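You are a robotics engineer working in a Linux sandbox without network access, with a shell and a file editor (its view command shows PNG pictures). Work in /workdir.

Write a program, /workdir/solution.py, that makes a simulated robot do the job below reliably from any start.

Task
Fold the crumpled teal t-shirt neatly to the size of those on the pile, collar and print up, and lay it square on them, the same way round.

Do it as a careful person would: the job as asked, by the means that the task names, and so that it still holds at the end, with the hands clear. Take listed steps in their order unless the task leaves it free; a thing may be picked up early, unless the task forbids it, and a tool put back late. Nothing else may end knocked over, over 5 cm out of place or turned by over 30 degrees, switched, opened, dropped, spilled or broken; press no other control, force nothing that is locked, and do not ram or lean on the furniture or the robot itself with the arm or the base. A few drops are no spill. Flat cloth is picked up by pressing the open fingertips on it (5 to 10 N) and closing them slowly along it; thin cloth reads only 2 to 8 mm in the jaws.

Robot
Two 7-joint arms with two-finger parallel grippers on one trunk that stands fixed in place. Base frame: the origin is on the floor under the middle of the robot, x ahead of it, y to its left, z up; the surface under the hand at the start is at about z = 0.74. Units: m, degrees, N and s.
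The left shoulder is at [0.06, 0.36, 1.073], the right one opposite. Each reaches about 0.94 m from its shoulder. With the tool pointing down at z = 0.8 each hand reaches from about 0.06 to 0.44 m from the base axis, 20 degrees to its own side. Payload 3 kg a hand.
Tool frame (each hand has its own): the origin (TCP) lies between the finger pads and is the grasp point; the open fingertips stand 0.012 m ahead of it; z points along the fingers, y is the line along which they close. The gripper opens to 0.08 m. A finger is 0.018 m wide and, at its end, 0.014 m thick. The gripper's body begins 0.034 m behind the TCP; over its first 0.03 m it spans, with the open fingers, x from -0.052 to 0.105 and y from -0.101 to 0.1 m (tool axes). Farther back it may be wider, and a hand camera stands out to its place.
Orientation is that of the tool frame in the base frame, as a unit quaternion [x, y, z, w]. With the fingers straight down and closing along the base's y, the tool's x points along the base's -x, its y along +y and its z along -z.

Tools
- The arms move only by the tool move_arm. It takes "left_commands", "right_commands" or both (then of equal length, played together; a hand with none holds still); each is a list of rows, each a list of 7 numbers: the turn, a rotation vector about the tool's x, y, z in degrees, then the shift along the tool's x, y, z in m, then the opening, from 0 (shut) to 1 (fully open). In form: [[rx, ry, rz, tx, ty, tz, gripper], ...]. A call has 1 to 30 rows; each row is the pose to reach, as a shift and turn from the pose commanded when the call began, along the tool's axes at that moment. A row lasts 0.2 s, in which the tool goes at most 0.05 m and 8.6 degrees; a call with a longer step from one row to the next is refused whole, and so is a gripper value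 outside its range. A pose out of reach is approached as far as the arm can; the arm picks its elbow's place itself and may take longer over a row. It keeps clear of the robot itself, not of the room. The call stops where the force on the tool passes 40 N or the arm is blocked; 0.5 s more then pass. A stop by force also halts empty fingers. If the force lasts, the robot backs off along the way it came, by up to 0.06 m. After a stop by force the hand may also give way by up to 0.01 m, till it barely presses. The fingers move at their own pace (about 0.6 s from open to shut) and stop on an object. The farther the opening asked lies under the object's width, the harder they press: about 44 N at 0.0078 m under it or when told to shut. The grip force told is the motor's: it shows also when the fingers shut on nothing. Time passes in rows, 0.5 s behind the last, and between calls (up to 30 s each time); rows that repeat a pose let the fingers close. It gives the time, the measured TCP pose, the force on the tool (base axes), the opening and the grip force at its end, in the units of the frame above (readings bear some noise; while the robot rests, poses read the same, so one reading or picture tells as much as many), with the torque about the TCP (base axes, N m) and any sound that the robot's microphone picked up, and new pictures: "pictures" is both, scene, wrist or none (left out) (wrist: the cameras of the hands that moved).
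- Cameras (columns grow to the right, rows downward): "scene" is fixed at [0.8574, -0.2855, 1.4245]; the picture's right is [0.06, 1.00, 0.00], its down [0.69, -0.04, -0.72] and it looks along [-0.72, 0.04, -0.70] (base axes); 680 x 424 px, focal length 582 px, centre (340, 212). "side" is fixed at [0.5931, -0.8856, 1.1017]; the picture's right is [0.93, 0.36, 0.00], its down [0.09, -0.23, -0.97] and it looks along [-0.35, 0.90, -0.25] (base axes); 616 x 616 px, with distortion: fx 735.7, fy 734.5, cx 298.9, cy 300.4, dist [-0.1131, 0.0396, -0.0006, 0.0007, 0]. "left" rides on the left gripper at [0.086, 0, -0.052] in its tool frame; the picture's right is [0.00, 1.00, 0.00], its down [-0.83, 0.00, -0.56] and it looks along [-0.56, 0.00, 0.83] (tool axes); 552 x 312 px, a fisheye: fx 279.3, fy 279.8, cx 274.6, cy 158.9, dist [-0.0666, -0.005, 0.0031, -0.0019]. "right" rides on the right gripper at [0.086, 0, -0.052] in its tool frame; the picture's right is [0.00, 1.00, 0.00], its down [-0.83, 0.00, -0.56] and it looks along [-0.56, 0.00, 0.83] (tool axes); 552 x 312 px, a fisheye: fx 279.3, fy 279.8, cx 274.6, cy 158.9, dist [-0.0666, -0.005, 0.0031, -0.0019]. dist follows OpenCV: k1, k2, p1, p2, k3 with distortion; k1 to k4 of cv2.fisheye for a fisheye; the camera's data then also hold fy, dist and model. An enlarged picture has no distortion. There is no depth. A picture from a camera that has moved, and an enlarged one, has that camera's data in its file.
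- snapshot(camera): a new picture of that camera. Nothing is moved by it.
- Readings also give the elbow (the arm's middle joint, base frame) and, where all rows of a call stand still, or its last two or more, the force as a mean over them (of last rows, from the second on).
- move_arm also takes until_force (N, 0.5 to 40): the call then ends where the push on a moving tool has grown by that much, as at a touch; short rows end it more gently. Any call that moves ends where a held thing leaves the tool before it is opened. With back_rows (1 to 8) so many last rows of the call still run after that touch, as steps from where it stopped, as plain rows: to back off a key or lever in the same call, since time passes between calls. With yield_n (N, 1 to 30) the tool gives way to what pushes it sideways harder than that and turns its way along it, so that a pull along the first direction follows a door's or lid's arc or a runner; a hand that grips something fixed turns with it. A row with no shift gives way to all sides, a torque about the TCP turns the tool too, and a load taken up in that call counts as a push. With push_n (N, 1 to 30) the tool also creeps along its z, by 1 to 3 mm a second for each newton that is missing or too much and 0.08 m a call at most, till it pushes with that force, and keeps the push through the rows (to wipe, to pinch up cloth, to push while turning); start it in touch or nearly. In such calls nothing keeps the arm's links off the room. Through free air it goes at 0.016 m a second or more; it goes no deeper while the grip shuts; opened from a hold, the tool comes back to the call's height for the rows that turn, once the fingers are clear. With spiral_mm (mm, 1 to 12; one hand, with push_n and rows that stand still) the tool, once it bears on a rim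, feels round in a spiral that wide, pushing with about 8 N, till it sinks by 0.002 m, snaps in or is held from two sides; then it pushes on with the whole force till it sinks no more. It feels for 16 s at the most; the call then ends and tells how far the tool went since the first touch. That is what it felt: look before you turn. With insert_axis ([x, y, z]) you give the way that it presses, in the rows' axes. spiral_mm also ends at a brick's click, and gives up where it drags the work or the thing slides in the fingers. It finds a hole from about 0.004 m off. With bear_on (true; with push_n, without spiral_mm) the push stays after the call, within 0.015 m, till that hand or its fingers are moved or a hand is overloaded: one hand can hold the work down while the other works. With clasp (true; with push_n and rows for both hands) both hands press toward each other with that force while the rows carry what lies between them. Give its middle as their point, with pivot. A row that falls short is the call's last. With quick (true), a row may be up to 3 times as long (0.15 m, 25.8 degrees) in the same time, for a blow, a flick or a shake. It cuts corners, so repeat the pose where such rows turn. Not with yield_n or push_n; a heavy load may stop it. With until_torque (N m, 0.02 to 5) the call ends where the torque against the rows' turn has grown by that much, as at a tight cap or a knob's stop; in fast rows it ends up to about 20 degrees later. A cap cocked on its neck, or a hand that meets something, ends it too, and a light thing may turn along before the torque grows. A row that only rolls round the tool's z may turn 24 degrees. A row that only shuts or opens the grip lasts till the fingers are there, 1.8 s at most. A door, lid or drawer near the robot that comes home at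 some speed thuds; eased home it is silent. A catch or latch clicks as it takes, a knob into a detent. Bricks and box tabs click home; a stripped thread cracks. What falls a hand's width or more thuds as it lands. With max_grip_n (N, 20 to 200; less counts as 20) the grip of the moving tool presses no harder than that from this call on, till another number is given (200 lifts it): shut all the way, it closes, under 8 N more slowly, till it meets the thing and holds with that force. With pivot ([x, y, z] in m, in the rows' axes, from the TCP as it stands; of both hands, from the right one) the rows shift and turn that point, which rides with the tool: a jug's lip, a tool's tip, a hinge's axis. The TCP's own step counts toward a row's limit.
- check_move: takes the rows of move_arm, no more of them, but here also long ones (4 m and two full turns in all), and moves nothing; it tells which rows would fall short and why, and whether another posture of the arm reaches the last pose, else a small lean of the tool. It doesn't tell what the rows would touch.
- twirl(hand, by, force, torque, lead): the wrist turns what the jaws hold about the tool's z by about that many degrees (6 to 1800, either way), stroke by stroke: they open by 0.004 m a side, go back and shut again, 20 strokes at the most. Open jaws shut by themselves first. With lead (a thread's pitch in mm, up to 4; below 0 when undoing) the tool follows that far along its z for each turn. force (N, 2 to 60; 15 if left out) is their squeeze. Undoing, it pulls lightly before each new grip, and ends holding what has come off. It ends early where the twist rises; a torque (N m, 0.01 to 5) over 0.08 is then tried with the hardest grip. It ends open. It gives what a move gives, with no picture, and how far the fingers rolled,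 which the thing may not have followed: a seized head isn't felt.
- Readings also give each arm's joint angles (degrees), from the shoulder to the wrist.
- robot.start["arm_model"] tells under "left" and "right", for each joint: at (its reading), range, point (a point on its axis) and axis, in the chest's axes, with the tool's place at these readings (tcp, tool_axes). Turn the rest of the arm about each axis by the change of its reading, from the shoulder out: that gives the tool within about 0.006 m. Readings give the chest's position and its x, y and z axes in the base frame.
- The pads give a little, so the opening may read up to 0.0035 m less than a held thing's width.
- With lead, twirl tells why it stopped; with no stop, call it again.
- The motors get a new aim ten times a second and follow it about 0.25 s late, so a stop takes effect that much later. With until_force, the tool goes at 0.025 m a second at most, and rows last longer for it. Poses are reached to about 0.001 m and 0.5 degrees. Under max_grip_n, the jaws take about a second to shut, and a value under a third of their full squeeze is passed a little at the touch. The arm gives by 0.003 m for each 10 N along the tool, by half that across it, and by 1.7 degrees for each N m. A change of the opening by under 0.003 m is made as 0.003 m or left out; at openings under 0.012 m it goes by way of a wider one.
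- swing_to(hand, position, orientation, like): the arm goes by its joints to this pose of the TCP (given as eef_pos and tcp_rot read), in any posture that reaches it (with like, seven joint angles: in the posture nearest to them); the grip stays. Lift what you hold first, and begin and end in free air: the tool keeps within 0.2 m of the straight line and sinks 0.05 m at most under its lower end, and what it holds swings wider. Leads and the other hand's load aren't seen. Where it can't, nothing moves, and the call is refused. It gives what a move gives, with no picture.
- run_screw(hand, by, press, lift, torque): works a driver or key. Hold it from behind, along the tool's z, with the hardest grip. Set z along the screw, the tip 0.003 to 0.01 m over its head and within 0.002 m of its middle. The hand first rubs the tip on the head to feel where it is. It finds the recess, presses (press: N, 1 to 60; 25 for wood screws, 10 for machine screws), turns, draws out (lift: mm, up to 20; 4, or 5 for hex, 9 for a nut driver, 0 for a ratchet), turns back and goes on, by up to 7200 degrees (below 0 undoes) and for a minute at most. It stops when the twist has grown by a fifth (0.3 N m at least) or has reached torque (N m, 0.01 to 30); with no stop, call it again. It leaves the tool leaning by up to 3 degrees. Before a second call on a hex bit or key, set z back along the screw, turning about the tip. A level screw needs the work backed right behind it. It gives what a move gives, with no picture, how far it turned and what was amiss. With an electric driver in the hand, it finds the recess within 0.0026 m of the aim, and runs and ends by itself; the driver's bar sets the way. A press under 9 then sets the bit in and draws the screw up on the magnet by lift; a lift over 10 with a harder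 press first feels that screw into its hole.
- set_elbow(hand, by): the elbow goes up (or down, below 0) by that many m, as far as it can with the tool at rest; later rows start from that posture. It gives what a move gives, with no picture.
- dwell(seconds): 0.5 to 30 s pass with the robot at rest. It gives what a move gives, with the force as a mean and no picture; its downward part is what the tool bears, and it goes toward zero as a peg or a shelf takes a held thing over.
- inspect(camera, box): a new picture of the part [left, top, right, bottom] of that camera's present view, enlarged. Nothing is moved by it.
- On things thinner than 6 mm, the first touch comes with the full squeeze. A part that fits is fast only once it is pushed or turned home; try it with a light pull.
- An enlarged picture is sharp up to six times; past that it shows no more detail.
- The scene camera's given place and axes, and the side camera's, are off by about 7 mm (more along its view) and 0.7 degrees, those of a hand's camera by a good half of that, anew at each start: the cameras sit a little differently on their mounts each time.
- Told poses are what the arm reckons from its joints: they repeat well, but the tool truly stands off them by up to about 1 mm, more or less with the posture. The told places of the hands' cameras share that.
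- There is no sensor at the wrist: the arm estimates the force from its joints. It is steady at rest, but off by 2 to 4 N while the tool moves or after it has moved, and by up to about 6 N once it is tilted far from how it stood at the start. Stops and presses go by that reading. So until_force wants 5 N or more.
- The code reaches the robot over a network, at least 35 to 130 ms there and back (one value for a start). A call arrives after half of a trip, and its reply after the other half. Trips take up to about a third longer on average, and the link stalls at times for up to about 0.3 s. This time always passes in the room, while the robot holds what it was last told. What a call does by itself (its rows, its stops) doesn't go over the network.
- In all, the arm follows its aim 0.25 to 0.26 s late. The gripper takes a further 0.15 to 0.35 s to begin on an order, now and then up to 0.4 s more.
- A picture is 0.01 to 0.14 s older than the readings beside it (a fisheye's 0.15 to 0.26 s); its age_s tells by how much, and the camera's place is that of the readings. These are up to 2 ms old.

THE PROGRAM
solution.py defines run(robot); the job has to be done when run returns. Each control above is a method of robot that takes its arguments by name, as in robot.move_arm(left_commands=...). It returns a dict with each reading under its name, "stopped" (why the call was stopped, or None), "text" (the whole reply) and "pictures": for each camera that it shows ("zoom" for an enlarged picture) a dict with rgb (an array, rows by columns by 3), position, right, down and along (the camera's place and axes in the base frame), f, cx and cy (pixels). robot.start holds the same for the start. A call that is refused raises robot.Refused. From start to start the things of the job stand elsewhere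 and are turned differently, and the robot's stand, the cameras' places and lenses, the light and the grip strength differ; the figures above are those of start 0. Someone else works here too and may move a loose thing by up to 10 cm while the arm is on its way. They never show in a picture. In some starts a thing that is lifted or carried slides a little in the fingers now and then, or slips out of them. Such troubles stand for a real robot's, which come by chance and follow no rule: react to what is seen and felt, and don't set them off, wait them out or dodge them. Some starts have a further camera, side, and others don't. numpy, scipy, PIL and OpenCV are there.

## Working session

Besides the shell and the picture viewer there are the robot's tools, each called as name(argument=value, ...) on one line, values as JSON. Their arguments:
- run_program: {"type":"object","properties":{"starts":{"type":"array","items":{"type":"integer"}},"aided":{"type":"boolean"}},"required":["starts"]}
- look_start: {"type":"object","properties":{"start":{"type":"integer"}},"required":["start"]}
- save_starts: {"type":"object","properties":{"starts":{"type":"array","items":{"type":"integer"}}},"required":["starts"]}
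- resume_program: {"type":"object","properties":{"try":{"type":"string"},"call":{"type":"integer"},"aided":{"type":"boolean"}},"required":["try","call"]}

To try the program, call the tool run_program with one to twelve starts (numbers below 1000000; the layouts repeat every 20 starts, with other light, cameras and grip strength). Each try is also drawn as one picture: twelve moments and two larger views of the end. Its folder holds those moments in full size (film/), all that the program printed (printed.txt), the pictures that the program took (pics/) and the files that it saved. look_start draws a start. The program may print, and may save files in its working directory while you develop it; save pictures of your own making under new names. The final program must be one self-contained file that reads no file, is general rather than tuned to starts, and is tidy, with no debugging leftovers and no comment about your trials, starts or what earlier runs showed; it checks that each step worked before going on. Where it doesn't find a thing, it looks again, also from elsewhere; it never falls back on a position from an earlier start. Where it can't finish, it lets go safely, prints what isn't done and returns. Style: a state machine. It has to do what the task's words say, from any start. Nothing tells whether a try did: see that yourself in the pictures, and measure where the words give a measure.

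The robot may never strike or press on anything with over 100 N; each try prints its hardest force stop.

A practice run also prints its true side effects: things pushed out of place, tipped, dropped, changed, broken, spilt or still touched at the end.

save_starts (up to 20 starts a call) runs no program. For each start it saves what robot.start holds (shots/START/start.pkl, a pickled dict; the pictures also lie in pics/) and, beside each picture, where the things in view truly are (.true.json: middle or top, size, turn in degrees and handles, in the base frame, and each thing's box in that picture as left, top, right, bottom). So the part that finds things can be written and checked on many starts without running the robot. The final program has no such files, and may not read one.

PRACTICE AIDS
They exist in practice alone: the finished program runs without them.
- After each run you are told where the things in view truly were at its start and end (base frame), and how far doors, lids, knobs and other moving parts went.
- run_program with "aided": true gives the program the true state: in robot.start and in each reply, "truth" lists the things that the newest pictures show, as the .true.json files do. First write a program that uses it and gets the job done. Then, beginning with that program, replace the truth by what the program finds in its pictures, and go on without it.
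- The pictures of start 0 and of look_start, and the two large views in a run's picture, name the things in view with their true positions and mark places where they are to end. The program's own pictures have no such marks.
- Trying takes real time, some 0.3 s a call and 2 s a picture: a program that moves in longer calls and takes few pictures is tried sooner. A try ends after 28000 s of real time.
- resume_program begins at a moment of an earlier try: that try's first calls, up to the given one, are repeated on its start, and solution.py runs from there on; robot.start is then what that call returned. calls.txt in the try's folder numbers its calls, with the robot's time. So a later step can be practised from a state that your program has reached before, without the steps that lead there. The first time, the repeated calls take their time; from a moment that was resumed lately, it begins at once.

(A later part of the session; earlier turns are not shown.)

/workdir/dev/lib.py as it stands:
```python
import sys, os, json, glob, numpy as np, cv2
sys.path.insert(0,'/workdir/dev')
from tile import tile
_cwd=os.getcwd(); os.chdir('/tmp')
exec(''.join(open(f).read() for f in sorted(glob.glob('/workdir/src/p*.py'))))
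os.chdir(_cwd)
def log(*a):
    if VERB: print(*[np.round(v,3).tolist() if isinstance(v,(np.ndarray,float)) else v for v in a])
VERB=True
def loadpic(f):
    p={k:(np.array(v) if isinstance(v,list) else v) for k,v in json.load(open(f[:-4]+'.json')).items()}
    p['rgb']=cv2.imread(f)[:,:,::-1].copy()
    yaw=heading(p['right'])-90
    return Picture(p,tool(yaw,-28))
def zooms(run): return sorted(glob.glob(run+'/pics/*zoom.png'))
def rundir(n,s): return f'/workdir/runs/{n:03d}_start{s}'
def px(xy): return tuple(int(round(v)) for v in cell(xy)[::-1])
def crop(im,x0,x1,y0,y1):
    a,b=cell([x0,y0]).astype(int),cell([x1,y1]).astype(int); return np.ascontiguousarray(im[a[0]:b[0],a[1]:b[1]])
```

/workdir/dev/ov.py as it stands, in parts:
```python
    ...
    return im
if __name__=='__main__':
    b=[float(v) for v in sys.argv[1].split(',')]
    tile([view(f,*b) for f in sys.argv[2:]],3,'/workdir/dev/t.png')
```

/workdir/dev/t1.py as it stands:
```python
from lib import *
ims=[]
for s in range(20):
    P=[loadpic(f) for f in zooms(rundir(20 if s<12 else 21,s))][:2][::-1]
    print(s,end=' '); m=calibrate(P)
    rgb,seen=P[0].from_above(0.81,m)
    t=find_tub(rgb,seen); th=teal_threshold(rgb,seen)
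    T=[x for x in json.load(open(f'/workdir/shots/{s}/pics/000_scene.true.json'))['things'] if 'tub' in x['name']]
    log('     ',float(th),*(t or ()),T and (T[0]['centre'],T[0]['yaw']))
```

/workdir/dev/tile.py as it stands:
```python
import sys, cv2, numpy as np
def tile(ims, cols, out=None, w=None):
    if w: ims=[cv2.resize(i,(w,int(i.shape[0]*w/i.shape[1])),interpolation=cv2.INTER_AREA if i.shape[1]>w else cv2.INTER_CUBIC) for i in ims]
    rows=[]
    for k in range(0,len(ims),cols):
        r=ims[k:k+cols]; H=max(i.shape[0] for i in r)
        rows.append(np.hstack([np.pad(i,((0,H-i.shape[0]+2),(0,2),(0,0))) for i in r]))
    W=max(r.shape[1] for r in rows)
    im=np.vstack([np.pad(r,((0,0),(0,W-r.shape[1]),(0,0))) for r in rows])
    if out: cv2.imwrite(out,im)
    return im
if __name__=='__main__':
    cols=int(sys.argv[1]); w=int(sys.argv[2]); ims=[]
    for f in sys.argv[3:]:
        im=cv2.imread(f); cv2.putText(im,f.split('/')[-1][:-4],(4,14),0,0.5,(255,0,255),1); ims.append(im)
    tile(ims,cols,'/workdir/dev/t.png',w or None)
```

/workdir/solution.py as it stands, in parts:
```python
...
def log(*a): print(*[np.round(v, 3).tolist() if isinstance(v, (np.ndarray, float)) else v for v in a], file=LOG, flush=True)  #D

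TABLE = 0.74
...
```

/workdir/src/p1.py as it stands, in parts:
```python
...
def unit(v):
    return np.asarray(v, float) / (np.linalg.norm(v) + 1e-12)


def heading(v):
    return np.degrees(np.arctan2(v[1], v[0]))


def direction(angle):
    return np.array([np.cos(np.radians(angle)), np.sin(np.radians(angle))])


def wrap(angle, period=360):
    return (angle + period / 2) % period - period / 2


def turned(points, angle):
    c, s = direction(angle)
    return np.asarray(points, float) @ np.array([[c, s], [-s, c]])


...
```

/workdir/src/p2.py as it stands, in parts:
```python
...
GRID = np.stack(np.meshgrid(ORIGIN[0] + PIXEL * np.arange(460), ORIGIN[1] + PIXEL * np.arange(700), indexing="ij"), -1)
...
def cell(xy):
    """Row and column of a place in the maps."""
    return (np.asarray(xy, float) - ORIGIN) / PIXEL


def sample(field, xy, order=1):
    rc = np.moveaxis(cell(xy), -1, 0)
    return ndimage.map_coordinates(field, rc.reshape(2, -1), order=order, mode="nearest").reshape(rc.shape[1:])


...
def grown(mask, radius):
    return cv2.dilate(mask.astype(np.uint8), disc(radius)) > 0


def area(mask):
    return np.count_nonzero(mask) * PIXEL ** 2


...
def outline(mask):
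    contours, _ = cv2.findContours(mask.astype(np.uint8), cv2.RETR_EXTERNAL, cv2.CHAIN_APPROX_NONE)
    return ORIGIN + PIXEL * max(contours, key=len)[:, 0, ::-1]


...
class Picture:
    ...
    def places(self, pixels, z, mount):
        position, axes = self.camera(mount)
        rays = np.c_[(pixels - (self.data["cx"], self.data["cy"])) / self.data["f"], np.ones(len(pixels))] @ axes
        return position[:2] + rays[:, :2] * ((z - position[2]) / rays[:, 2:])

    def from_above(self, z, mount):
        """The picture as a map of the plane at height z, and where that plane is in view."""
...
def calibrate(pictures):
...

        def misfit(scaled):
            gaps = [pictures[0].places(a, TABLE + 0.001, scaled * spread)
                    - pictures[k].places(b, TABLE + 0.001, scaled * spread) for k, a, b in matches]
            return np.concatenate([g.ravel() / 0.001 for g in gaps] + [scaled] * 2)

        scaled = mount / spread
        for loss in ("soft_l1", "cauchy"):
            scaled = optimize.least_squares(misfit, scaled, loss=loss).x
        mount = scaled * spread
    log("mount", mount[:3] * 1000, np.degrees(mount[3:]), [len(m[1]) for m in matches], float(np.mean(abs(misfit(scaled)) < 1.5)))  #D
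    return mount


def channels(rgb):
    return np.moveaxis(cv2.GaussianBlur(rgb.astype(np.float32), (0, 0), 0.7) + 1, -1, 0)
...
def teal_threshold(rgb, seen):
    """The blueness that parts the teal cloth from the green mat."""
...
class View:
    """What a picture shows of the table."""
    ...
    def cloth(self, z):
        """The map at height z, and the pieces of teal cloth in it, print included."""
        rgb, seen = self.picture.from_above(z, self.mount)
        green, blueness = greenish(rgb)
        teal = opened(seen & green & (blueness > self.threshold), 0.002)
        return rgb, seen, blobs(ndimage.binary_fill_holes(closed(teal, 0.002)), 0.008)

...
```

```bash
cd /workdir; python3 - <<'E'
s=open('src/p2.py').read()
old=s[s.index('        def misfit(scaled):'):s.index('    log("mount"')]
new='''        def misfit(scaled):
            gaps = [pictures[0].places(a, TABLE + 0.001, scaled * spread)
                    - pictures[k].places(b, TABLE + 0.001, scaled * spread) for k, a, b in matches]
            return np.concatenate([g.ravel() / 0.001 for g in gaps] + [scaled] * 2)

        scaled = mount / spread
        for tolerance in (20, 8, 4, 2, 1, 1):
            gaps = misfit(scaled)
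            slopes = np.stack([(misfit(scaled + step) - gaps) / 0.01 for step in 0.01 * np.eye(6)], -1)
            weights = 1 / np.hypot(1, gaps / tolerance)
            weights[-12:] = 1
            scaled -= np.linalg.lstsq(slopes * weights[:, None], gaps * weights, rcond=None)[0]
        mount = scaled * spread
'''
s=s.replace(old,new)
open('src/p2.py','w').write(s)
E
python3 dev/t1.py | grep mount | cut -c1-90 | head -12; cat src/p*.py > solution.py
```

```text
0 mount [-3.226, 1.503, 1.392] [0.11, -0.402, 0.084] [307] 0.968
1 mount [-1.798, 1.124, 2.457] [-0.025, -0.134, -0.048] [304] 0.932
2 mount [-0.578, 2.705, 1.475] [0.008, -0.196, -0.019] [324] 0.968
3 mount [1.214, -3.042, 2.279] [-0.144, 0.171, -0.073] [303] 0.976
4 mount [-2.228, 4.715, 0.616] [0.239, 0.245, 0.126] [318] 0.972
5 mount [-4.226, -0.044, -0.935] [0.595, 0.384, 0.316] [294] 0.982
6 mount [2.321, 0.427, 5.625] [-0.112, -0.221, -0.108] [317] 0.899
7 mount [-5.132, -0.205, -0.592] [-0.38, -0.126, -0.203] [325] 0.965
8 mount [2.012, 3.278, 3.392] [0.381, 0.192, 0.196] [300] 0.969
9 mount [-2.628, -0.595, 0.828] [0.156, 0.338, 0.074] [306] 0.97
10 mount [1.35, -1.628, 4.217] [0.105, -0.124, 0.089] [314] 0.917
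11 mount [1.795, -4.561, 3.285] [-0.088, 0.294, -0.111] [316] 0.938
```

run_program(starts=[0,2,3,6,8,9,12,13,14,16,18,19], aided=true)

```text
start 0: the program ran to its end; ended at 145 s after 80 calls; force stops 0; side effects: none; picture: runs/022_start0/film.png
truly, at the start (base frame, m): teal t-shirt middle [0.447, -0.359, 0.772], its own corners (two of the hem, then the upper outer ends) [[0.526, -0.354, 0.741], [0.454, -0.363, 0.741], [0.398, -0.261, 0.741], [0.502, -0.436, 0.741]], the middle of its top edge [0.363, -0.337, 0.745], 20% lying open; washing tub middle [0.595, -0.02, 0.775], turned 17.0 degrees
truly, at the end (base frame, m): teal t-shirt middle [0.582, -0.208, 0.746], its own corners (two of the hem, then the upper outer ends) [[0.503, -0.245, 0.742], [0.699, -0.407, 0.768], [0.38, -0.327, 0.747], [0.682, 0.052, 0.747]], the middle of its top edge [0.461, -0.084, 0.742], 68% lying open

start 2: the program ran to its end; ended at 139 s after 79 calls; force stops 0; side effects: none; picture: runs/022_start2/film.png
truly, at the start (base frame, m): teal t-shirt middle [0.447, -0.259, 0.772], its own corners (two of the hem, then the upper outer ends) [[0.526, -0.254, 0.741], [0.454, -0.263, 0.741], [0.398, -0.161, 0.741], [0.502, -0.336, 0.741]], the middle of its top edge [0.363, -0.237, 0.745], 20% lying open; folded t-shirt middle [0.463, -0.678, 0.777], turned -91.0 degrees; folded t-shirt middle [0.473, -0.676, 0.756], turned -93.0 degrees; pile board middle [0.468, -0.673, 0.743], turned -92.0 degrees; washing tub middle [0.636, 0.079, 0.775], turned -14.0 degrees
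truly, at the end (base frame, m): teal t-shirt middle [0.582, -0.213, 0.745], its own corners (two of the hem, then the upper outer ends) [[0.506, -0.251, 0.759], [0.682, -0.449, 0.776], [0.381, -0.333, 0.747], [0.684, 0.033, 0.748]], the middle of its top edge [0.46, -0.089, 0.742], 69% lying open

start 3: the program ran to its end; ended at 140 s after 80 calls; force stops 1, the hardest at 40 N; side effects: none; picture: runs/022_start3/film.png
truly, at the start (base frame, m): teal t-shirt middle [0.497, -0.359, 0.772], its own corners (two of the hem, then the upper outer ends) [[0.576, -0.354, 0.741], [0.504, -0.363, 0.741], [0.448, -0.261, 0.741], [0.552, -0.436, 0.741]], the middle of its top edge [0.413, -0.337, 0.745], 20% lying open; folded t-shirt middle [0.472, -0.759, 0.777], turned -114.0 degrees; folded t-shirt middle [0.481, -0.754, 0.756], turned -116.0 degrees; pile board middle [0.478, -0.757, 0.743], turned -115.0 degrees; washing tub middle [0.667, -0.022, 0.775], turned 6.0 degrees
truly, at the end (base frame, m): teal t-shirt middle [0.582, -0.209, 0.747], its own corners (two of the hem, then the upper outer ends) [[0.668, 0.062, 0.755], [0.499, -0.167, 0.741], [0.697, -0.412, 0.779], [0.378, -0.109, 0.743]], the middle of its top edge [0.481, -0.346, 0.742], 63% lying open

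start 6: the program ran to its end; ended at 95 s after 53 calls; force stops 1, the hardest at 40 N; side effects: child tee is still touched; picture: runs/022_start6/film.png
truly, at the start (base frame, m): teal t-shirt middle [0.547, -0.409, 0.772], its own corners (two of the hem, then the upper outer ends) [[0.626, -0.404, 0.741], [0.554, -0.413, 0.741], [0.498, -0.311, 0.741], [0.602, -0.486, 0.741]], the middle of its top edge [0.463, -0.387, 0.745], 20% lying open; washing tub middle [0.744, -0.051, 0.775], turned -9.0 degrees
truly, at the end (base frame, m): teal t-shirt middle [0.366, -0.024, 0.93], its own corners (two of the hem, then the upper outer ends) [[0.324, 0.011, 0.732], [0.361, 0.048, 0.886], [0.36, 0.02, 1.147], [0.379, -0.093, 0.754]], the middle of its top edge [0.302, 0.035, 0.933], 11% lying open
it slipped out of the fingers

start 8: the program ran to its end; ended at 94 s after 54 calls; force stops 1, the hardest at 40 N; side effects: none; picture: runs/022_start8/film.png
truly, at the start (base frame, m): teal t-shirt middle [0.453, -0.291, 0.772], its own corners (two of the hem, then the upper outer ends) [[0.374, -0.295, 0.741], [0.446, -0.286, 0.741], [0.503, -0.389, 0.741], [0.398, -0.214, 0.741]], the middle of its top edge [0.537, -0.313, 0.745], 20% lying open; folded t-shirt middle [0.477, -0.704, 0.777], turned -58.0 degrees; folded t-shirt middle [0.483, -0.699, 0.756], turned -61.0 degrees; pile board middle [0.479, -0.698, 0.743], turned -60.0 degrees; washing tub middle [0.613, 0.027, 0.775], turned -6.0 degrees
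truly, at the end (base frame, m): teal t-shirt middle [0.479, -0.199, 0.751], its own corners (two of the hem, then the upper outer ends) [[0.484, 0.038, 0.745], [0.519, -0.094, 0.758], [0.624, -0.41, 0.751], [0.35, -0.068, 0.741]], the middle of its top edge [0.534, -0.207, 0.741], 44% lying open
it slipped out of the fingers

start 9: the program ran to its end; ended at 138 s after 79 calls; force stops 0; side effects: none; picture: runs/022_start9/film.png
truly, at the start (base frame, m): teal t-shirt middle [0.447, -0.309, 0.772], its own corners (two of the hem, then the upper outer ends) [[0.526, -0.304, 0.741], [0.454, -0.313, 0.741], [0.398, -0.211, 0.741], [0.502, -0.386, 0.741]], the middle of its top edge [0.363, -0.287, 0.745], 20% lying open; washing tub middle [0.616, 0.018, 0.775], turned 17.0 degrees; folded t-shirt middle [0.502, -0.736, 0.777], turned -67.0 degrees; folded t-shirt middle [0.509, -0.729, 0.756], turned -69.0 degrees; pile board middle [0.505, -0.73, 0.743], turned -68.0 degrees
truly, at the end (base frame, m): teal t-shirt middle [0.574, -0.208, 0.746], its own corners (two of the hem, then the upper outer ends) [[0.487, -0.237, 0.757], [0.665, -0.462, 0.752], [0.374, -0.329, 0.744], [0.68, 0.052, 0.744]], the middle of its top edge [0.454, -0.084, 0.742], 68% lying open

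start 12: the program ran to its end; ended at 94 s after 53 calls; force stops 1, the hardest at 40 N; side effects: none; picture: runs/022_start12/film.png
truly, at the start (base frame, m): teal t-shirt middle [0.503, -0.391, 0.772], its own corners (two of the hem, then the upper outer ends) [[0.424, -0.395, 0.741], [0.496, -0.386, 0.741], [0.553, -0.489, 0.741], [0.448, -0.314, 0.741]], the middle of its top edge [0.587, -0.413, 0.745], 20% lying open; washing tub middle [0.651, -0.058, 0.775], turned -6.0 degrees
truly, at the end (base frame, m): teal t-shirt middle [0.489, -0.194, 0.756], its own corners (two of the hem, then the upper outer ends) [[0.485, 0.013, 0.746], [0.387, -0.185, 0.766], [0.616, -0.424, 0.746], [0.391, -0.053, 0.741]], the middle of its top edge [0.492, -0.247, 0.742], 37% lying open
it slipped out of the fingers

start 13: the program ran to its end; ended at 97 s after 54 calls; force stops 1, the hardest at 40 N; side effects: child tee is still touched; picture: runs/022_start13/film.png
truly, at the start (base frame, m): teal t-shirt middle [0.453, -0.391, 0.772], its own corners (two of the hem, then the upper outer ends) [[0.374, -0.395, 0.741], [0.446, -0.386, 0.741], [0.503, -0.489, 0.741], [0.398, -0.314, 0.741]], the middle of its top edge [0.537, -0.413, 0.745], 20% lying open; washing tub middle [0.668, -0.054, 0.775], turned 8.0 degrees
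truly, at the end (base frame, m): teal t-shirt middle [0.367, -0.009, 0.909], its own corners (two of the hem, then the upper outer ends) [[0.383, -0.015, 0.839], [0.39, 0.06, 0.742], [0.346, -0.085, 0.743], [0.36, 0.022, 1.142]], the middle of its top edge [0.294, 0.014, 0.936], 14% lying open
it slipped out of the fingers

start 14: the program ran to its end; ended at 115 s after 61 calls; force stops 0; side effects: none; picture: runs/022_start14/film.png
truly, at the start (base frame, m): teal t-shirt middle [0.453, -0.391, 0.772], its own corners (two of the hem, then the upper outer ends) [[0.374, -0.395, 0.741], [0.446, -0.386, 0.741], [0.503, -0.489, 0.741], [0.398, -0.314, 0.741]], the middle of its top edge [0.537, -0.413, 0.745], 20% lying open; washing tub middle [0.622, -0.07, 0.775], turned -12.0 degrees
truly, at the end (base frame, m): teal t-shirt middle [0.578, -0.198, 0.745], its own corners (two of the hem, then the upper outer ends) [[0.673, 0.071, 0.754], [0.501, -0.162, 0.752], [0.685, -0.438, 0.748], [0.378, -0.085, 0.753]], the middle of its top edge [0.462, -0.328, 0.742], 70% lying open

start 16: the program ran to its end; ended at 109 s after 61 calls; force stops 1, the hardest at 40 N; side effects: none; picture: runs/022_start16/film.png
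truly, at the start (base frame, m): teal t-shirt middle [0.453, -0.291, 0.772], its own corners (two of the hem, then the upper outer ends) [[0.374, -0.295, 0.741], [0.446, -0.286, 0.741], [0.503, -0.389, 0.741], [0.398, -0.214, 0.741]], the middle of its top edge [0.537, -0.313, 0.745], 20% lying open; folded t-shirt middle [0.465, -0.71, 0.777], turned -86.0 degrees; folded t-shirt middle [0.477, -0.703, 0.756], turned -89.0 degrees; washing tub middle [0.591, 0.04, 0.775], turned 10.0 degrees; pile board middle [0.47, -0.705, 0.743], turned -87.0 degrees
truly, at the end (base frame, m): teal t-shirt middle [0.578, -0.185, 0.745], its own corners (two of the hem, then the upper outer ends) [[0.372, -0.036, 0.742], [0.4, -0.341, 0.741], [0.655, -0.422, 0.748], [0.654, 0.066, 0.756]], the middle of its top edge [0.586, -0.184, 0.746], 72% lying open

start 18: the program ran to its end; ended at 113 s after 61 calls; force stops 1, the hardest at 40 N; side effects: none; picture: runs/022_start18/film.png
truly, at the start (base frame, m): teal t-shirt middle [0.453, -0.341, 0.772], its own corners (two of the hem, then the upper outer ends) [[0.374, -0.345, 0.741], [0.446, -0.336, 0.741], [0.503, -0.439, 0.741], [0.398, -0.264, 0.741]], the middle of its top edge [0.537, -0.363, 0.745], 20% lying open; washing tub middle [0.634, -0.004, 0.775], turned 10.0 degrees; folded t-shirt middle [0.461, -0.748, 0.777], turned -93.0 degrees; folded t-shirt middle [0.471, -0.748, 0.756], turned -95.0 degrees; pile board middle [0.466, -0.744, 0.743], turned -94.0 degrees
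truly, at the end (base frame, m): teal t-shirt middle [0.584, -0.173, 0.745], its own corners (two of the hem, then the upper outer ends) [[0.399, -0.053, 0.743], [0.412, -0.335, 0.741], [0.661, -0.405, 0.75], [0.657, 0.061, 0.752]], the middle of its top edge [0.581, -0.175, 0.746], 69% lying open

start 19: the program ran to its end; ended at 111 s after 61 calls; force stops 0; side effects: none; picture: runs/022_start19/film.png
truly, at the start (base frame, m): teal t-shirt middle [0.503, -0.441, 0.772], its own corners (two of the hem, then the upper outer ends) [[0.424, -0.445, 0.741], [0.496, -0.436, 0.741], [0.553, -0.539, 0.741], [0.448, -0.364, 0.741]], the middle of its top edge [0.587, -0.463, 0.745], 20% lying open; washing tub middle [0.672, -0.119, 0.775], turned 9.0 degrees
truly, at the end (base frame, m): teal t-shirt middle [0.58, -0.198, 0.745], its own corners (two of the hem, then the upper outer ends) [[0.38, -0.046, 0.742], [0.417, -0.344, 0.741], [0.644, -0.438, 0.744], [0.665, 0.047, 0.757]], the middle of its top edge [0.584, -0.195, 0.746], 70% lying open
```

```bash
cd /workdir; cut -c1-170 runs/022_start8/log.txt | grep -v dwell | tail -48; for s in 3 6 12 13 16 18; do echo "-- $s"; grep -B1 -A1 -iE "force|left the|slip" runs/022_start$s/log.txt | cut -c1-200 | tail -7; done; grep -h -E "^span" runs/022*/log.txt
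```

```text
   [15] move_arm 1s t=27.9  r:[0.605, -0.078, 0.841] F[0, -1, 0] w64.1
   [16] move_arm 1s t=30.3  r:[0.604, -0.078, 0.793] F[-2, -1, 1] w64.1
   [17] move_arm 1s t=31.6  r:[0.604, -0.078, 0.793] F[-2, -1, 1] w2.8
   [18] move_arm 6s t=37.3  r:[0.776, -0.621, 0.794] F[0, -1, 1] w2.8
   [19] move_arm 1s t=38.7  r:[0.776, -0.62, 0.794] F[-1, -1, 0] w48.2
== assess
   [20] move_arm 1s t=39.8  r:[0.776, -0.62, 0.911] F[-1, 0, 0] w48.2
   [21] swing_to 4s t=45.3  r:[0.418, -0.165, 1.284] F[0, -1, 1] w48.2
   [23] inspect 1s t=46.3 
truth [[0.374, -0.295, 0.741], [0.446, -0.286, 0.741], [0.503, -0.389, 0.741], [0.398, -0.214, 0.741]] [0.537, -0.313, 0.745] 0.2 0.851
assess 0.029 0.245 [0.506, -0.406] [0.386, -0.192]
== streak
   [24] swing_to 1s t=48.4  r:[0.505, -0.388, 0.91] F[-1, 0, 1] w48.2
   [25] move_arm 1s t=49.7  r:[0.504, -0.387, 0.789] F[-1, -1, 2] w60.2
   [26] move_arm 3s t=50.9  r:[0.505, -0.388, 0.771] F[0, -2, 3] w60.2
   [27] move_arm 3s t=51.6  r:[0.504, -0.387, 0.765] F[0, -3, 3] w60.2
   [28] move_arm 3s t=52.4  r:[0.504, -0.388, 0.761] F[-1, -2, 2] w60.2
   [29] move_arm 3s t=53.2  r:[0.505, -0.387, 0.76] F[-1, -2, 2] w60.2
   [30] move_arm 3s t=53.9  r:[0.504, -0.388, 0.757] F[0, -2, 2] w60.2
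   [31] move_arm 3s t=54.7  r:[0.504, -0.388, 0.755] F[0, -2, 3] w60.2
   [32] move_arm 3s t=55.4  r:[0.504, -0.387, 0.754] F[0, -1, 2] w60.2
   [33] move_arm 27s t=61.0  r:[0.504, -0.387, 0.754] F[0, -1, 3] w4.2
   [34] move_arm 31s t=65.1  r:[0.359, 0.07, 1.28] F[-1, 0, 0] w4.2
   [36] move_arm 27s t=70.2  r:[0.619, -0.42, 0.768] F[-1, -1, 2] w4.2
   [37] move_arm 6s t=71.3  r:[0.619, -0.42, 0.767] F[-1, -3, 0] w48.2
== assess
   [38] move_arm 3s t=72.7  r:[0.619, -0.42, 0.91] F[0, -2, -1] w48.2
   [39] swing_to 2s t=75.0  r:[0.418, -0.165, 1.284] F[1, -1, 2] w48.2
   [41] inspect 1s t=76.0 
truth [[0.474, 0.031, 0.746], [0.516, -0.094, 0.758], [0.621, -0.413, 0.751], [0.35, -0.068, 0.741]] [0.534, -0.207, 0.741] 0.44 0.775
assess 0.061 0.478 [0.628, -0.426] [0.472, 0.026]
== spread
   [42] swing_to 2s t=78.7  r:[0.622, -0.409, 0.91] F[-1, 0, 2] w48.2
   [43] swing_to 2s t=81.5  l:[0.478, 0.009, 0.91] F[1, 0, 0] w80.1
   [44] move_arm 1s t=82.8  l:[0.478, 0.009, 0.786] F[0, 0, 1] w59.9 r:[0.622, -0.409, 0.785] F[-1, -2, 0] w60.2
   [45] move_arm 2s t=84.0  l:[0.478, 0.01, 0.768] F[-1, 0, 1] w59.9 r:[0.622, -0.409, 0.767] F[-1, -2, 1] w60.2
   [46] move_arm 3s t=84.7  l:[0.478, 0.009, 0.762] F[0, 0, 1] w59.9 r:[0.622, -0.409, 0.761] F[0, -2, 2] w60.2
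   [47] move_arm 3s t=85.5  l:[0.478, 0.009, 0.757] F[0, 0, 0] w59.9 r:[0.621, -0.409, 0.757] F[0, -1, 3] w60.2
   [48] move_arm 4s t=86.2  l:[0.478, 0.009, 0.755] F[0, 1, 0] w59.9 r:[0.621, -0.409, 0.755] F[0, -2, 3] w60.2
   [49] move_arm 4s t=87.0  l:[0.478, 0.009, 0.754] F[0, 1, 3] w59.9 r:[0.621, -0.41, 0.754] F[-1, -2, 3] w60.2
   [50] move_arm 6s t=87.9  l:[0.478, 0.009, 0.754] F[-1, 1, 5] w59.9 r:[0.621, -0.41, 0.752] F[-1, -1, 3] w60.2
   [51] move_arm 4s t=88.7  l:[0.478, 0.009, 0.754] F[0, 2, 6] w59.9 r:[0.621, -0.41, 0.752] F[-2, -1, 5] w60.2
   [52] move_arm 3s t=89.4  l:[0.478, 0.009, 0.754] F[0, 1, 6] w59.9 r:[0.622, -0.41, 0.752] F[-3, -1, 8] w60.5
   [53] move_arm 6s t=90.5 stopped in row 1 (right hand): the force on the tool passed its limit at 40 N (the readings are from after the stop); the commanded pose is now
   off left [0.478, 0.009, 0.75] [52.1, 34.3, -10.2, 124.8, 17.6, 22.4, -43.9]
   off right [0.622, -0.409, 0.75] [-18.3, 36.6, 11.6, 121.2, -17.1, 23.8, -101.9]
   [54] move_arm 11s t=93.9  l:[0.361, 0.017, 1.15] F[1, -1, -1] w0.0 r:[0.36, -0.395, 1.149] F[0, 0, -2] w0.0
SETBACK it slipped out of the fingers
-- 3
   [70] move_arm 3s t=115.5  l:[0.485, -0.046, 0.752] F[0, 2, 6] w60.1 r:[0.623, -0.448, 0.757] F[-1, -2, 7] w59.7
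   [71] move_arm 5s t=116.9 stopped in row 1 (left hand): the force on the tool passed its limit at 40 N (the readings are from after the stop); the commanded pose is now the measured one l:[0.484, -0
   off left [0.484, -0.047, 0.75] [33.1, 38.9, 9.9, 115.9, -13.8, 26.4, -17.4]
-- 6
   [51] move_arm 3s t=90.3  l:[0.417, -0.038, 0.755] F[-1, 1, 7] w60.0 r:[0.621, -0.413, 0.752] F[-2, 0, 6] w60.0
   [52] move_arm 7s t=91.8 stopped in row 1 (right hand): the force on the tool passed its limit at 40 N (the readings are from after the stop); the commanded pose is now the measured one l:[0.417, -0
   off left [0.417, -0.038, 0.752] [64.1, 33.5, -13.4, 127.4, 19.9, 20.6, -27.1]
--
   [53] move_arm 19s t=94.9  l:[0.361, 0.01, 1.15] F[0, 0, -1] w5.3 r:[0.358, -0.388, 1.149] F[1, 1, -1] w0.0
SETBACK it slipped out of the fingers
-- 12
   [51] move_arm 4s t=88.7  l:[0.378, -0.063, 0.754] F[-1, 0, 6] w59.9 r:[0.618, -0.414, 0.753] F[-2, 0, 6] w60.5
   [52] move_arm 6s t=89.9 stopped in row 1 (right hand): the force on the tool passed its limit at 40 N (the readings are from after the stop); the commanded pose is now the measured one l:[0.377, -0
   off left [0.378, -0.063, 0.751] [59.4, 32.2, -5.1, 128.7, 10.2, 19.3, -10.2]
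--
   [53] move_arm 11s t=93.5  l:[0.359, 0.007, 1.149] F[-2, 0, 0] w0.0 r:[0.36, -0.389, 1.15] F[0, -1, -1] w0.0
SETBACK it slipped out of the fingers
-- 13
   [52] move_arm 5s t=91.8  l:[0.372, -0.045, 0.754] F[0, 2, 6] w59.9 r:[0.618, -0.415, 0.753] F[-2, 0, 6] w59.4
   [53] move_arm 6s t=93.0 stopped in row 1 (right hand): the force on the tool passed its limit at 40 N (the readings are from after the stop); the commanded pose is now the measured one l:[0.371, -0
   off left [0.372, -0.045, 0.751] [58.6, 30.4, -5.0, 132.3, 7.3, 17.5, -8.5]
--
   [54] move_arm 18s t=96.5  l:[0.361, 0.018, 1.149] F[1, 1, -1] w4.6 r:[0.361, -0.397, 1.15] F[-2, 1, 1] w0.0
SETBACK it slipped out of the fingers
-- 16
   [51] move_arm 3s t=88.7  l:[0.403, -0.018, 0.754] F[-1, 0, 6] w60.1 r:[0.632, -0.411, 0.753] F[-3, -1, 5] w60.1
   [52] move_arm 6s t=90.0 stopped in row 1 (right hand): the force on the tool passed its limit at 40 N (the readings are from after the stop); the commanded pose is now the measured one l:[0.404, -0
   off left [0.403, -0.018, 0.751] [52.7, 30.4, -4.0, 133.0, 6.0, 15.9, -16.4]
-- 18
   [51] move_arm 4s t=92.0  l:[0.374, -0.038, 0.755] F[0, 1, 7] w59.8 r:[0.62, -0.412, 0.753] F[-3, 0, 6] w60.5
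   [52] move_arm 12s t=94.0 stopped in row 1 (right hand): the force on the tool passed its limit at 40 N (the readings are from after the stop); the commanded pose is now the measured one l:[0.374, -
   off left [0.374, -0.037, 0.752] [51.4, 29.8, 0.2, 133.7, -1.2, 15.9, -4.3]
--
   [53] move_arm 28s t=97.5  l:[0.361, 0.02, 1.149] F[1, 1, -1] w4.4 r:[0.362, -0.4, 1.15] F[-2, -2, -1] w3.7
   [54] move_arm 16s t=100.2 stopped in row 5 (left hand): the force on the tool changed by as much as was asked; the commanded pose now lies on the row's line, as far along as the tool got l:[0.362, 
   off left [0.36, 0.065, 1.15] [47.9, -24.3, -2.9, 132.1, -1.0, 72.3, -44.4]
span 0.416 0.476
span 0.447 0.507
span 0.454 0.514
span 0.449 0.504
span 0.458 0.516
span 0.422 0.482
span 0.425 0.485
span 0.422 0.482
```

```bash
cd /workdir; cat > dev/sheet.py <<'E'
# sheet.py run starts first last [width] [cols]: ortho crops of the looks
from lib import *
import lib; lib.VERB=False
import re
def mount_of(d):
    for l in open(d+'/log.txt'):
        if l.startswith('mount'):
            a=re.findall(r'\[([^\]]*)\]',l); return np.r_[np.array(eval(a[0]))/1000,np.radians(eval(a[1]))]
    return np.zeros(6)
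if __name__=='__main__':
    n=int(sys.argv[1]); S=sorted(int(d.split('start')[1]) for d in glob.glob(f'/workdir/runs/{n:03d}_*')) if sys.argv[2]=='all' else eval(sys.argv[2]+',')
    sl=eval('slice(%s)'%sys.argv[3].replace(':',',')); w=int(sys.argv[4]); cols=int(sys.argv[5])
    box=eval(sys.argv[6]) if len(sys.argv)>6 else (0.22,0.82,-0.52,0.16)
    ims=[]
    for s in S:
        d=rundir(n,s); m=mount_of(d)
        for f in zooms(d)[sl]:
            im=crop(loadpic(f).from_above(0.746,m)[0][:,:,::-1],*box)
            im=cv2.resize(im,(w,w*im.shape[0]//im.shape[1]),interpolation=cv2.INTER_CUBIC)
            cv2.putText(im,f'{s}:{os.path.basename(f)[:3]}',(3,12),0,0.45,(255,255,255),1); ims.append(im)
    tile(ims,cols,'/workdir/dev/t.png')
E
python3 dev/sheet.py 22 all 5:None 260 6
```

```text
(no output)
```

View /workdir/dev/t.png

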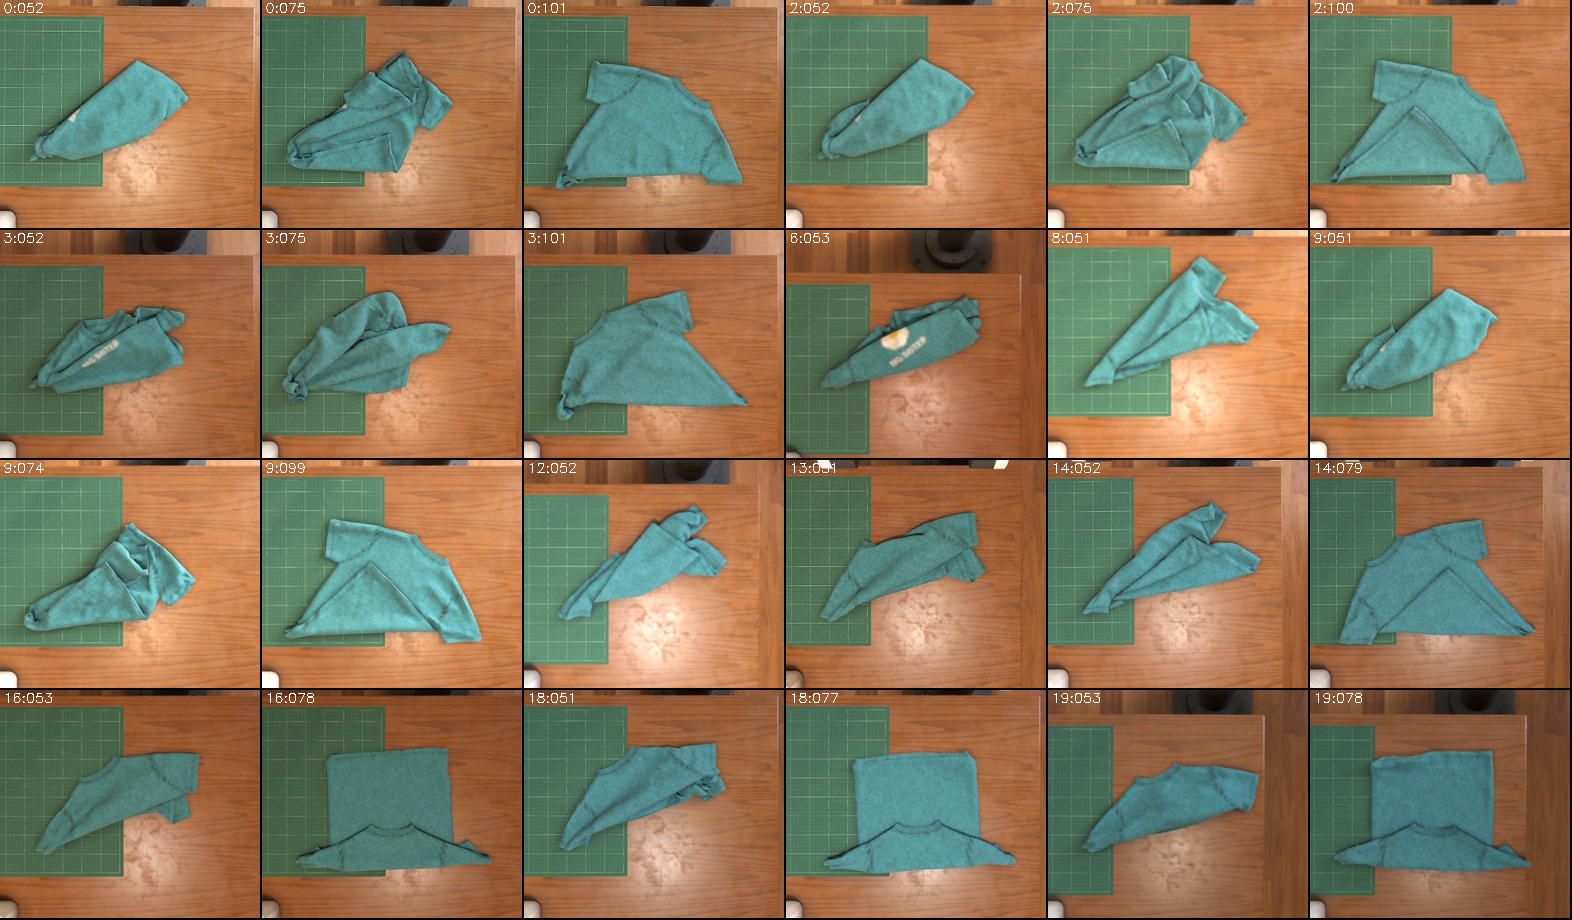

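```bash
cd /workdir; sed -n 30,36p runs/022_start8/calls.txt | cut -c1-200; cat > src/p3.py <<'E'

# ---------------------------------------------------------------- the shirt's pattern

# Points of the flat shirt: distance from the hem, and from the middle line towards one side.
HEM_CORNER, SLEEVE_TIP, SHOULDER_SEAM = (0.0, 0.16), (0.297, 0.225), (0.385, 0.13)
NECK_POINT, DAISY = (0.427, 0.052), (0.293, 0.0)
HALF_PATTERN = np.array([HEM_CORNER, (0.255, 0.158), (0.243, 0.175), SLEEVE_TIP, (0.35, 0.18), SHOULDER_SEAM,
                         NECK_POINT, (0.414, 0.0)])
PATTERN = np.concatenate([HALF_PATTERN, HALF_PATTERN[-2::-1] * (1, -1)])
MIDDLE = np.array([0.21, 0.0])


def densified(polygon, step):
    return np.concatenate([np.linspace(a, b, max(1, round(np.linalg.norm(b - a) / step)), endpoint=False)
                           for a, b in zip(polygon, np.roll(polygon, -1, 0))])


EDGE = densified(PATTERN, 0.008)
PATTERN_AREA = cv2.contourArea(PATTERN.astype(np.float32))


def painted(polygon, coarse=1):
    canvas = np.zeros((GRID.shape[0] // coarse, GRID.shape[1] // coarse), np.uint8)
    return cv2.fillPoly(canvas, [np.round(cell(polygon)[:, ::-1] / coarse * 16).astype(np.int32)], 1, shift=4)


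class Shape:
    """The pattern as it lies on the table: x, y and heading of its middle, its stretch in length and
    width and, if it is folded once, the heading of the fold's normal and its distance from the middle."""

    def __init__(self, values):
        self.values = np.array(values, float)
        self.centre, self.angle, self.stretch = self.values[:2], wrap(self.values[2]), self.values[3:5]
        self.flat = len(values) == 5
        self.match = 0.0

    def unfolded(self, points):
        return self.centre + turned((np.asarray(points) - MIDDLE) * self.stretch, self.angle)

    def beyond_fold(self, xy):
        if self.flat:
            return np.full(np.shape(xy)[:-1], -1.0)
        return (xy - self.centre) @ direction(self.values[5]) - self.values[6]

    def place(self, points):
        xy = self.unfolded(points)
        if self.flat:
            return xy
        return xy - 2 * np.maximum(self.beyond_fold(xy), 0)[..., None] * direction(self.values[5])

    def layers(self, coarse=1):
        xy = self.unfolded(EDGE)
        if self.flat:
            return [painted(xy, coarse)]
        beyond, normal = self.beyond_fold(xy)[:, None], direction(self.values[5])
        return [painted(xy - np.maximum(beyond, 0) * normal, coarse),
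                painted(xy - (beyond + np.maximum(beyond, 0)) * normal, coarse)]

    def overlap(self, mask, coarse):
        layers = self.layers(coarse)
        cover = layers[0] | layers[-1]
        return cv2.countNonZero(cover & mask) / cv2.countNonZero(cover | mask)

    def single(self, point, margin):
        """Whether no other layer of the shirt comes that near to this point of the pattern."""
        if self.flat:
            return True
        other = self.layers()[int(self.beyond_fold(self.unfolded(point)) < 0)]
        return not sample(grown(other, margin), self.place(point), 0)


def fit_shape(mask):
    """The flat or once folded pattern that best explains a silhouette."""
    small = {k: np.ascontiguousarray(mask[::k, ::k]).astype(np.uint8) for k in (2, 4)}
    centre = GRID[mask].mean(0)

    def refined(start):
        steps = np.array([0.015, 0.015, 6, 0.03, 0.03, 4, 0.015])[:len(start)]

        def cost(values):
            return -Shape(values).overlap(small[2], 2) + 1.5 * np.sum((values[3:5] - 1) ** 2)

        best = np.array(start, float)
        for size in (1.0, 0.5):
            best = optimize.minimize(cost, best, method="Nelder-Mead", options={
                "initial_simplex": np.vstack([best, best + size * np.diag(steps)]), "maxfev": 220}).x
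        shape = Shape(best)
        shape.match = -cost(best)
        return shape

    def best_of(starts, count):
        chosen = []
        for start in sorted(starts, key=lambda s: -Shape(s).overlap(small[4], 4)):
            if all(abs(wrap(start[2] - other[2])) > 25 for other in chosen) and len(chosen) < count:
                chosen.append(start)
        return max(map(refined, chosen), key=lambda shape: shape.match)

    flat = best_of([[*centre, angle, 1, 1] for angle in range(0, 360, 8)], 3)
    if flat.match > 0.94:
        return flat
    hull = cv2.approxPolyDP(cv2.convexHull(outline(mask).astype(np.float32)), 0.012, True)[:, 0].astype(float)
    sides = sorted(zip(hull, np.roll(hull, -1, 0)), key=lambda side: -np.linalg.norm(side[0] - side[1]))
    starts = []
    for a, b in sides[:3]:
        along = unit(b - a)
        normal = turned(along, 90) * np.sign(turned(along, 90) @ (a - centre))
        rim = np.percentile(outline(mask) @ normal, 88)
        for angle in range(0, 360, 9):
            for depth in np.arange(0, 0.21, 0.02):
                middle = (centre @ along) * along + (rim - depth) * normal
                starts.append([*middle, angle, 1, 1, heading(normal), depth])
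    folded = best_of(starts, 6)
    return folded if folded.match > flat.match + 0.035 else flat

E
cat > dev/t3.py <<'E'
from lib import *
import lib; lib.VERB=False
from sheet import mount_of
import time
def setup(d):
    m=mount_of(d); Z=zooms(d); th=teal_threshold(*loadpic(Z[0]).from_above(TABLE,m)); return m,th,Z
def shirt(f,m,th,z=TABLE+0.006):
    rgb,seen,pieces=View(loadpic(f),m,th).cloth(z)
    return rgb,[p for p in pieces if GRID[p].mean(0)[1]>-0.55][0]
def draw(rgb,mask,S,lab,w=260):
    im=np.ascontiguousarray(rgb[:,:,::-1])
    cv2.polylines(im,[np.array([px(p) for p in outline(mask)])],True,(0,255,255),1)
    cv2.polylines(im,[np.array([px(p) for p in S.place(EDGE)])],True,(255,0,255),1)
    for P,c in ((SHOULDER_SEAM,(0,0,255)),(HEM_CORNER,(255,0,0))):
        for sg in (1,-1):
            q=np.array(P)*(1,sg); cv2.circle(im,px(S.place(q)),4,c,-1 if S.single(q,0.025) else 1)
    im=crop(im,0.22,0.82,-0.52,0.16); im=cv2.resize(im,(w,w*im.shape[0]//im.shape[1]),interpolation=cv2.INTER_AREA)
    cv2.putText(im,f'{lab} {S.match:.2f} {"F" if S.flat else ""} a{area(mask)/PATTERN_AREA:.2f}',(3,12),0,0.45,(255,255,255),1); return im
if __name__=='__main__':
    n=int(sys.argv[1]); ims=[]; sl=eval('slice(%s)'%sys.argv[2].replace(':',','))
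    for d in sorted(glob.glob(f'/workdir/runs/{n:03d}_*'),key=lambda d:int(d.split('start')[1])):
        m,th,Z=setup(d)
        for f in Z[sl]:
            try: rgb,mask=shirt(f,m,th)
            except IndexError: continue
            if area(mask)<float(sys.argv[3])*PATTERN_AREA: continue
            t=time.time(); S=fit_shape(mask); dt=time.time()-t
            ims.append(draw(rgb,mask,S,d.split('start')[1]+':'+os.path.basename(f)[:3]))
    print(dt,PATTERN_AREA); tile(ims,6,'/workdir/dev/t.png')
E
python3 dev/t3.py 22 5:None 0.3
```

```text
30 53.9 s move_arm
31 54.7 s move_arm
32 55.4 s move_arm
33 61.0 s move_arm
34 65.1 s move_arm
35 66.2 s dwell
36 70.2 s move_arm
0.4770798683166504 0.13797699710536016
```

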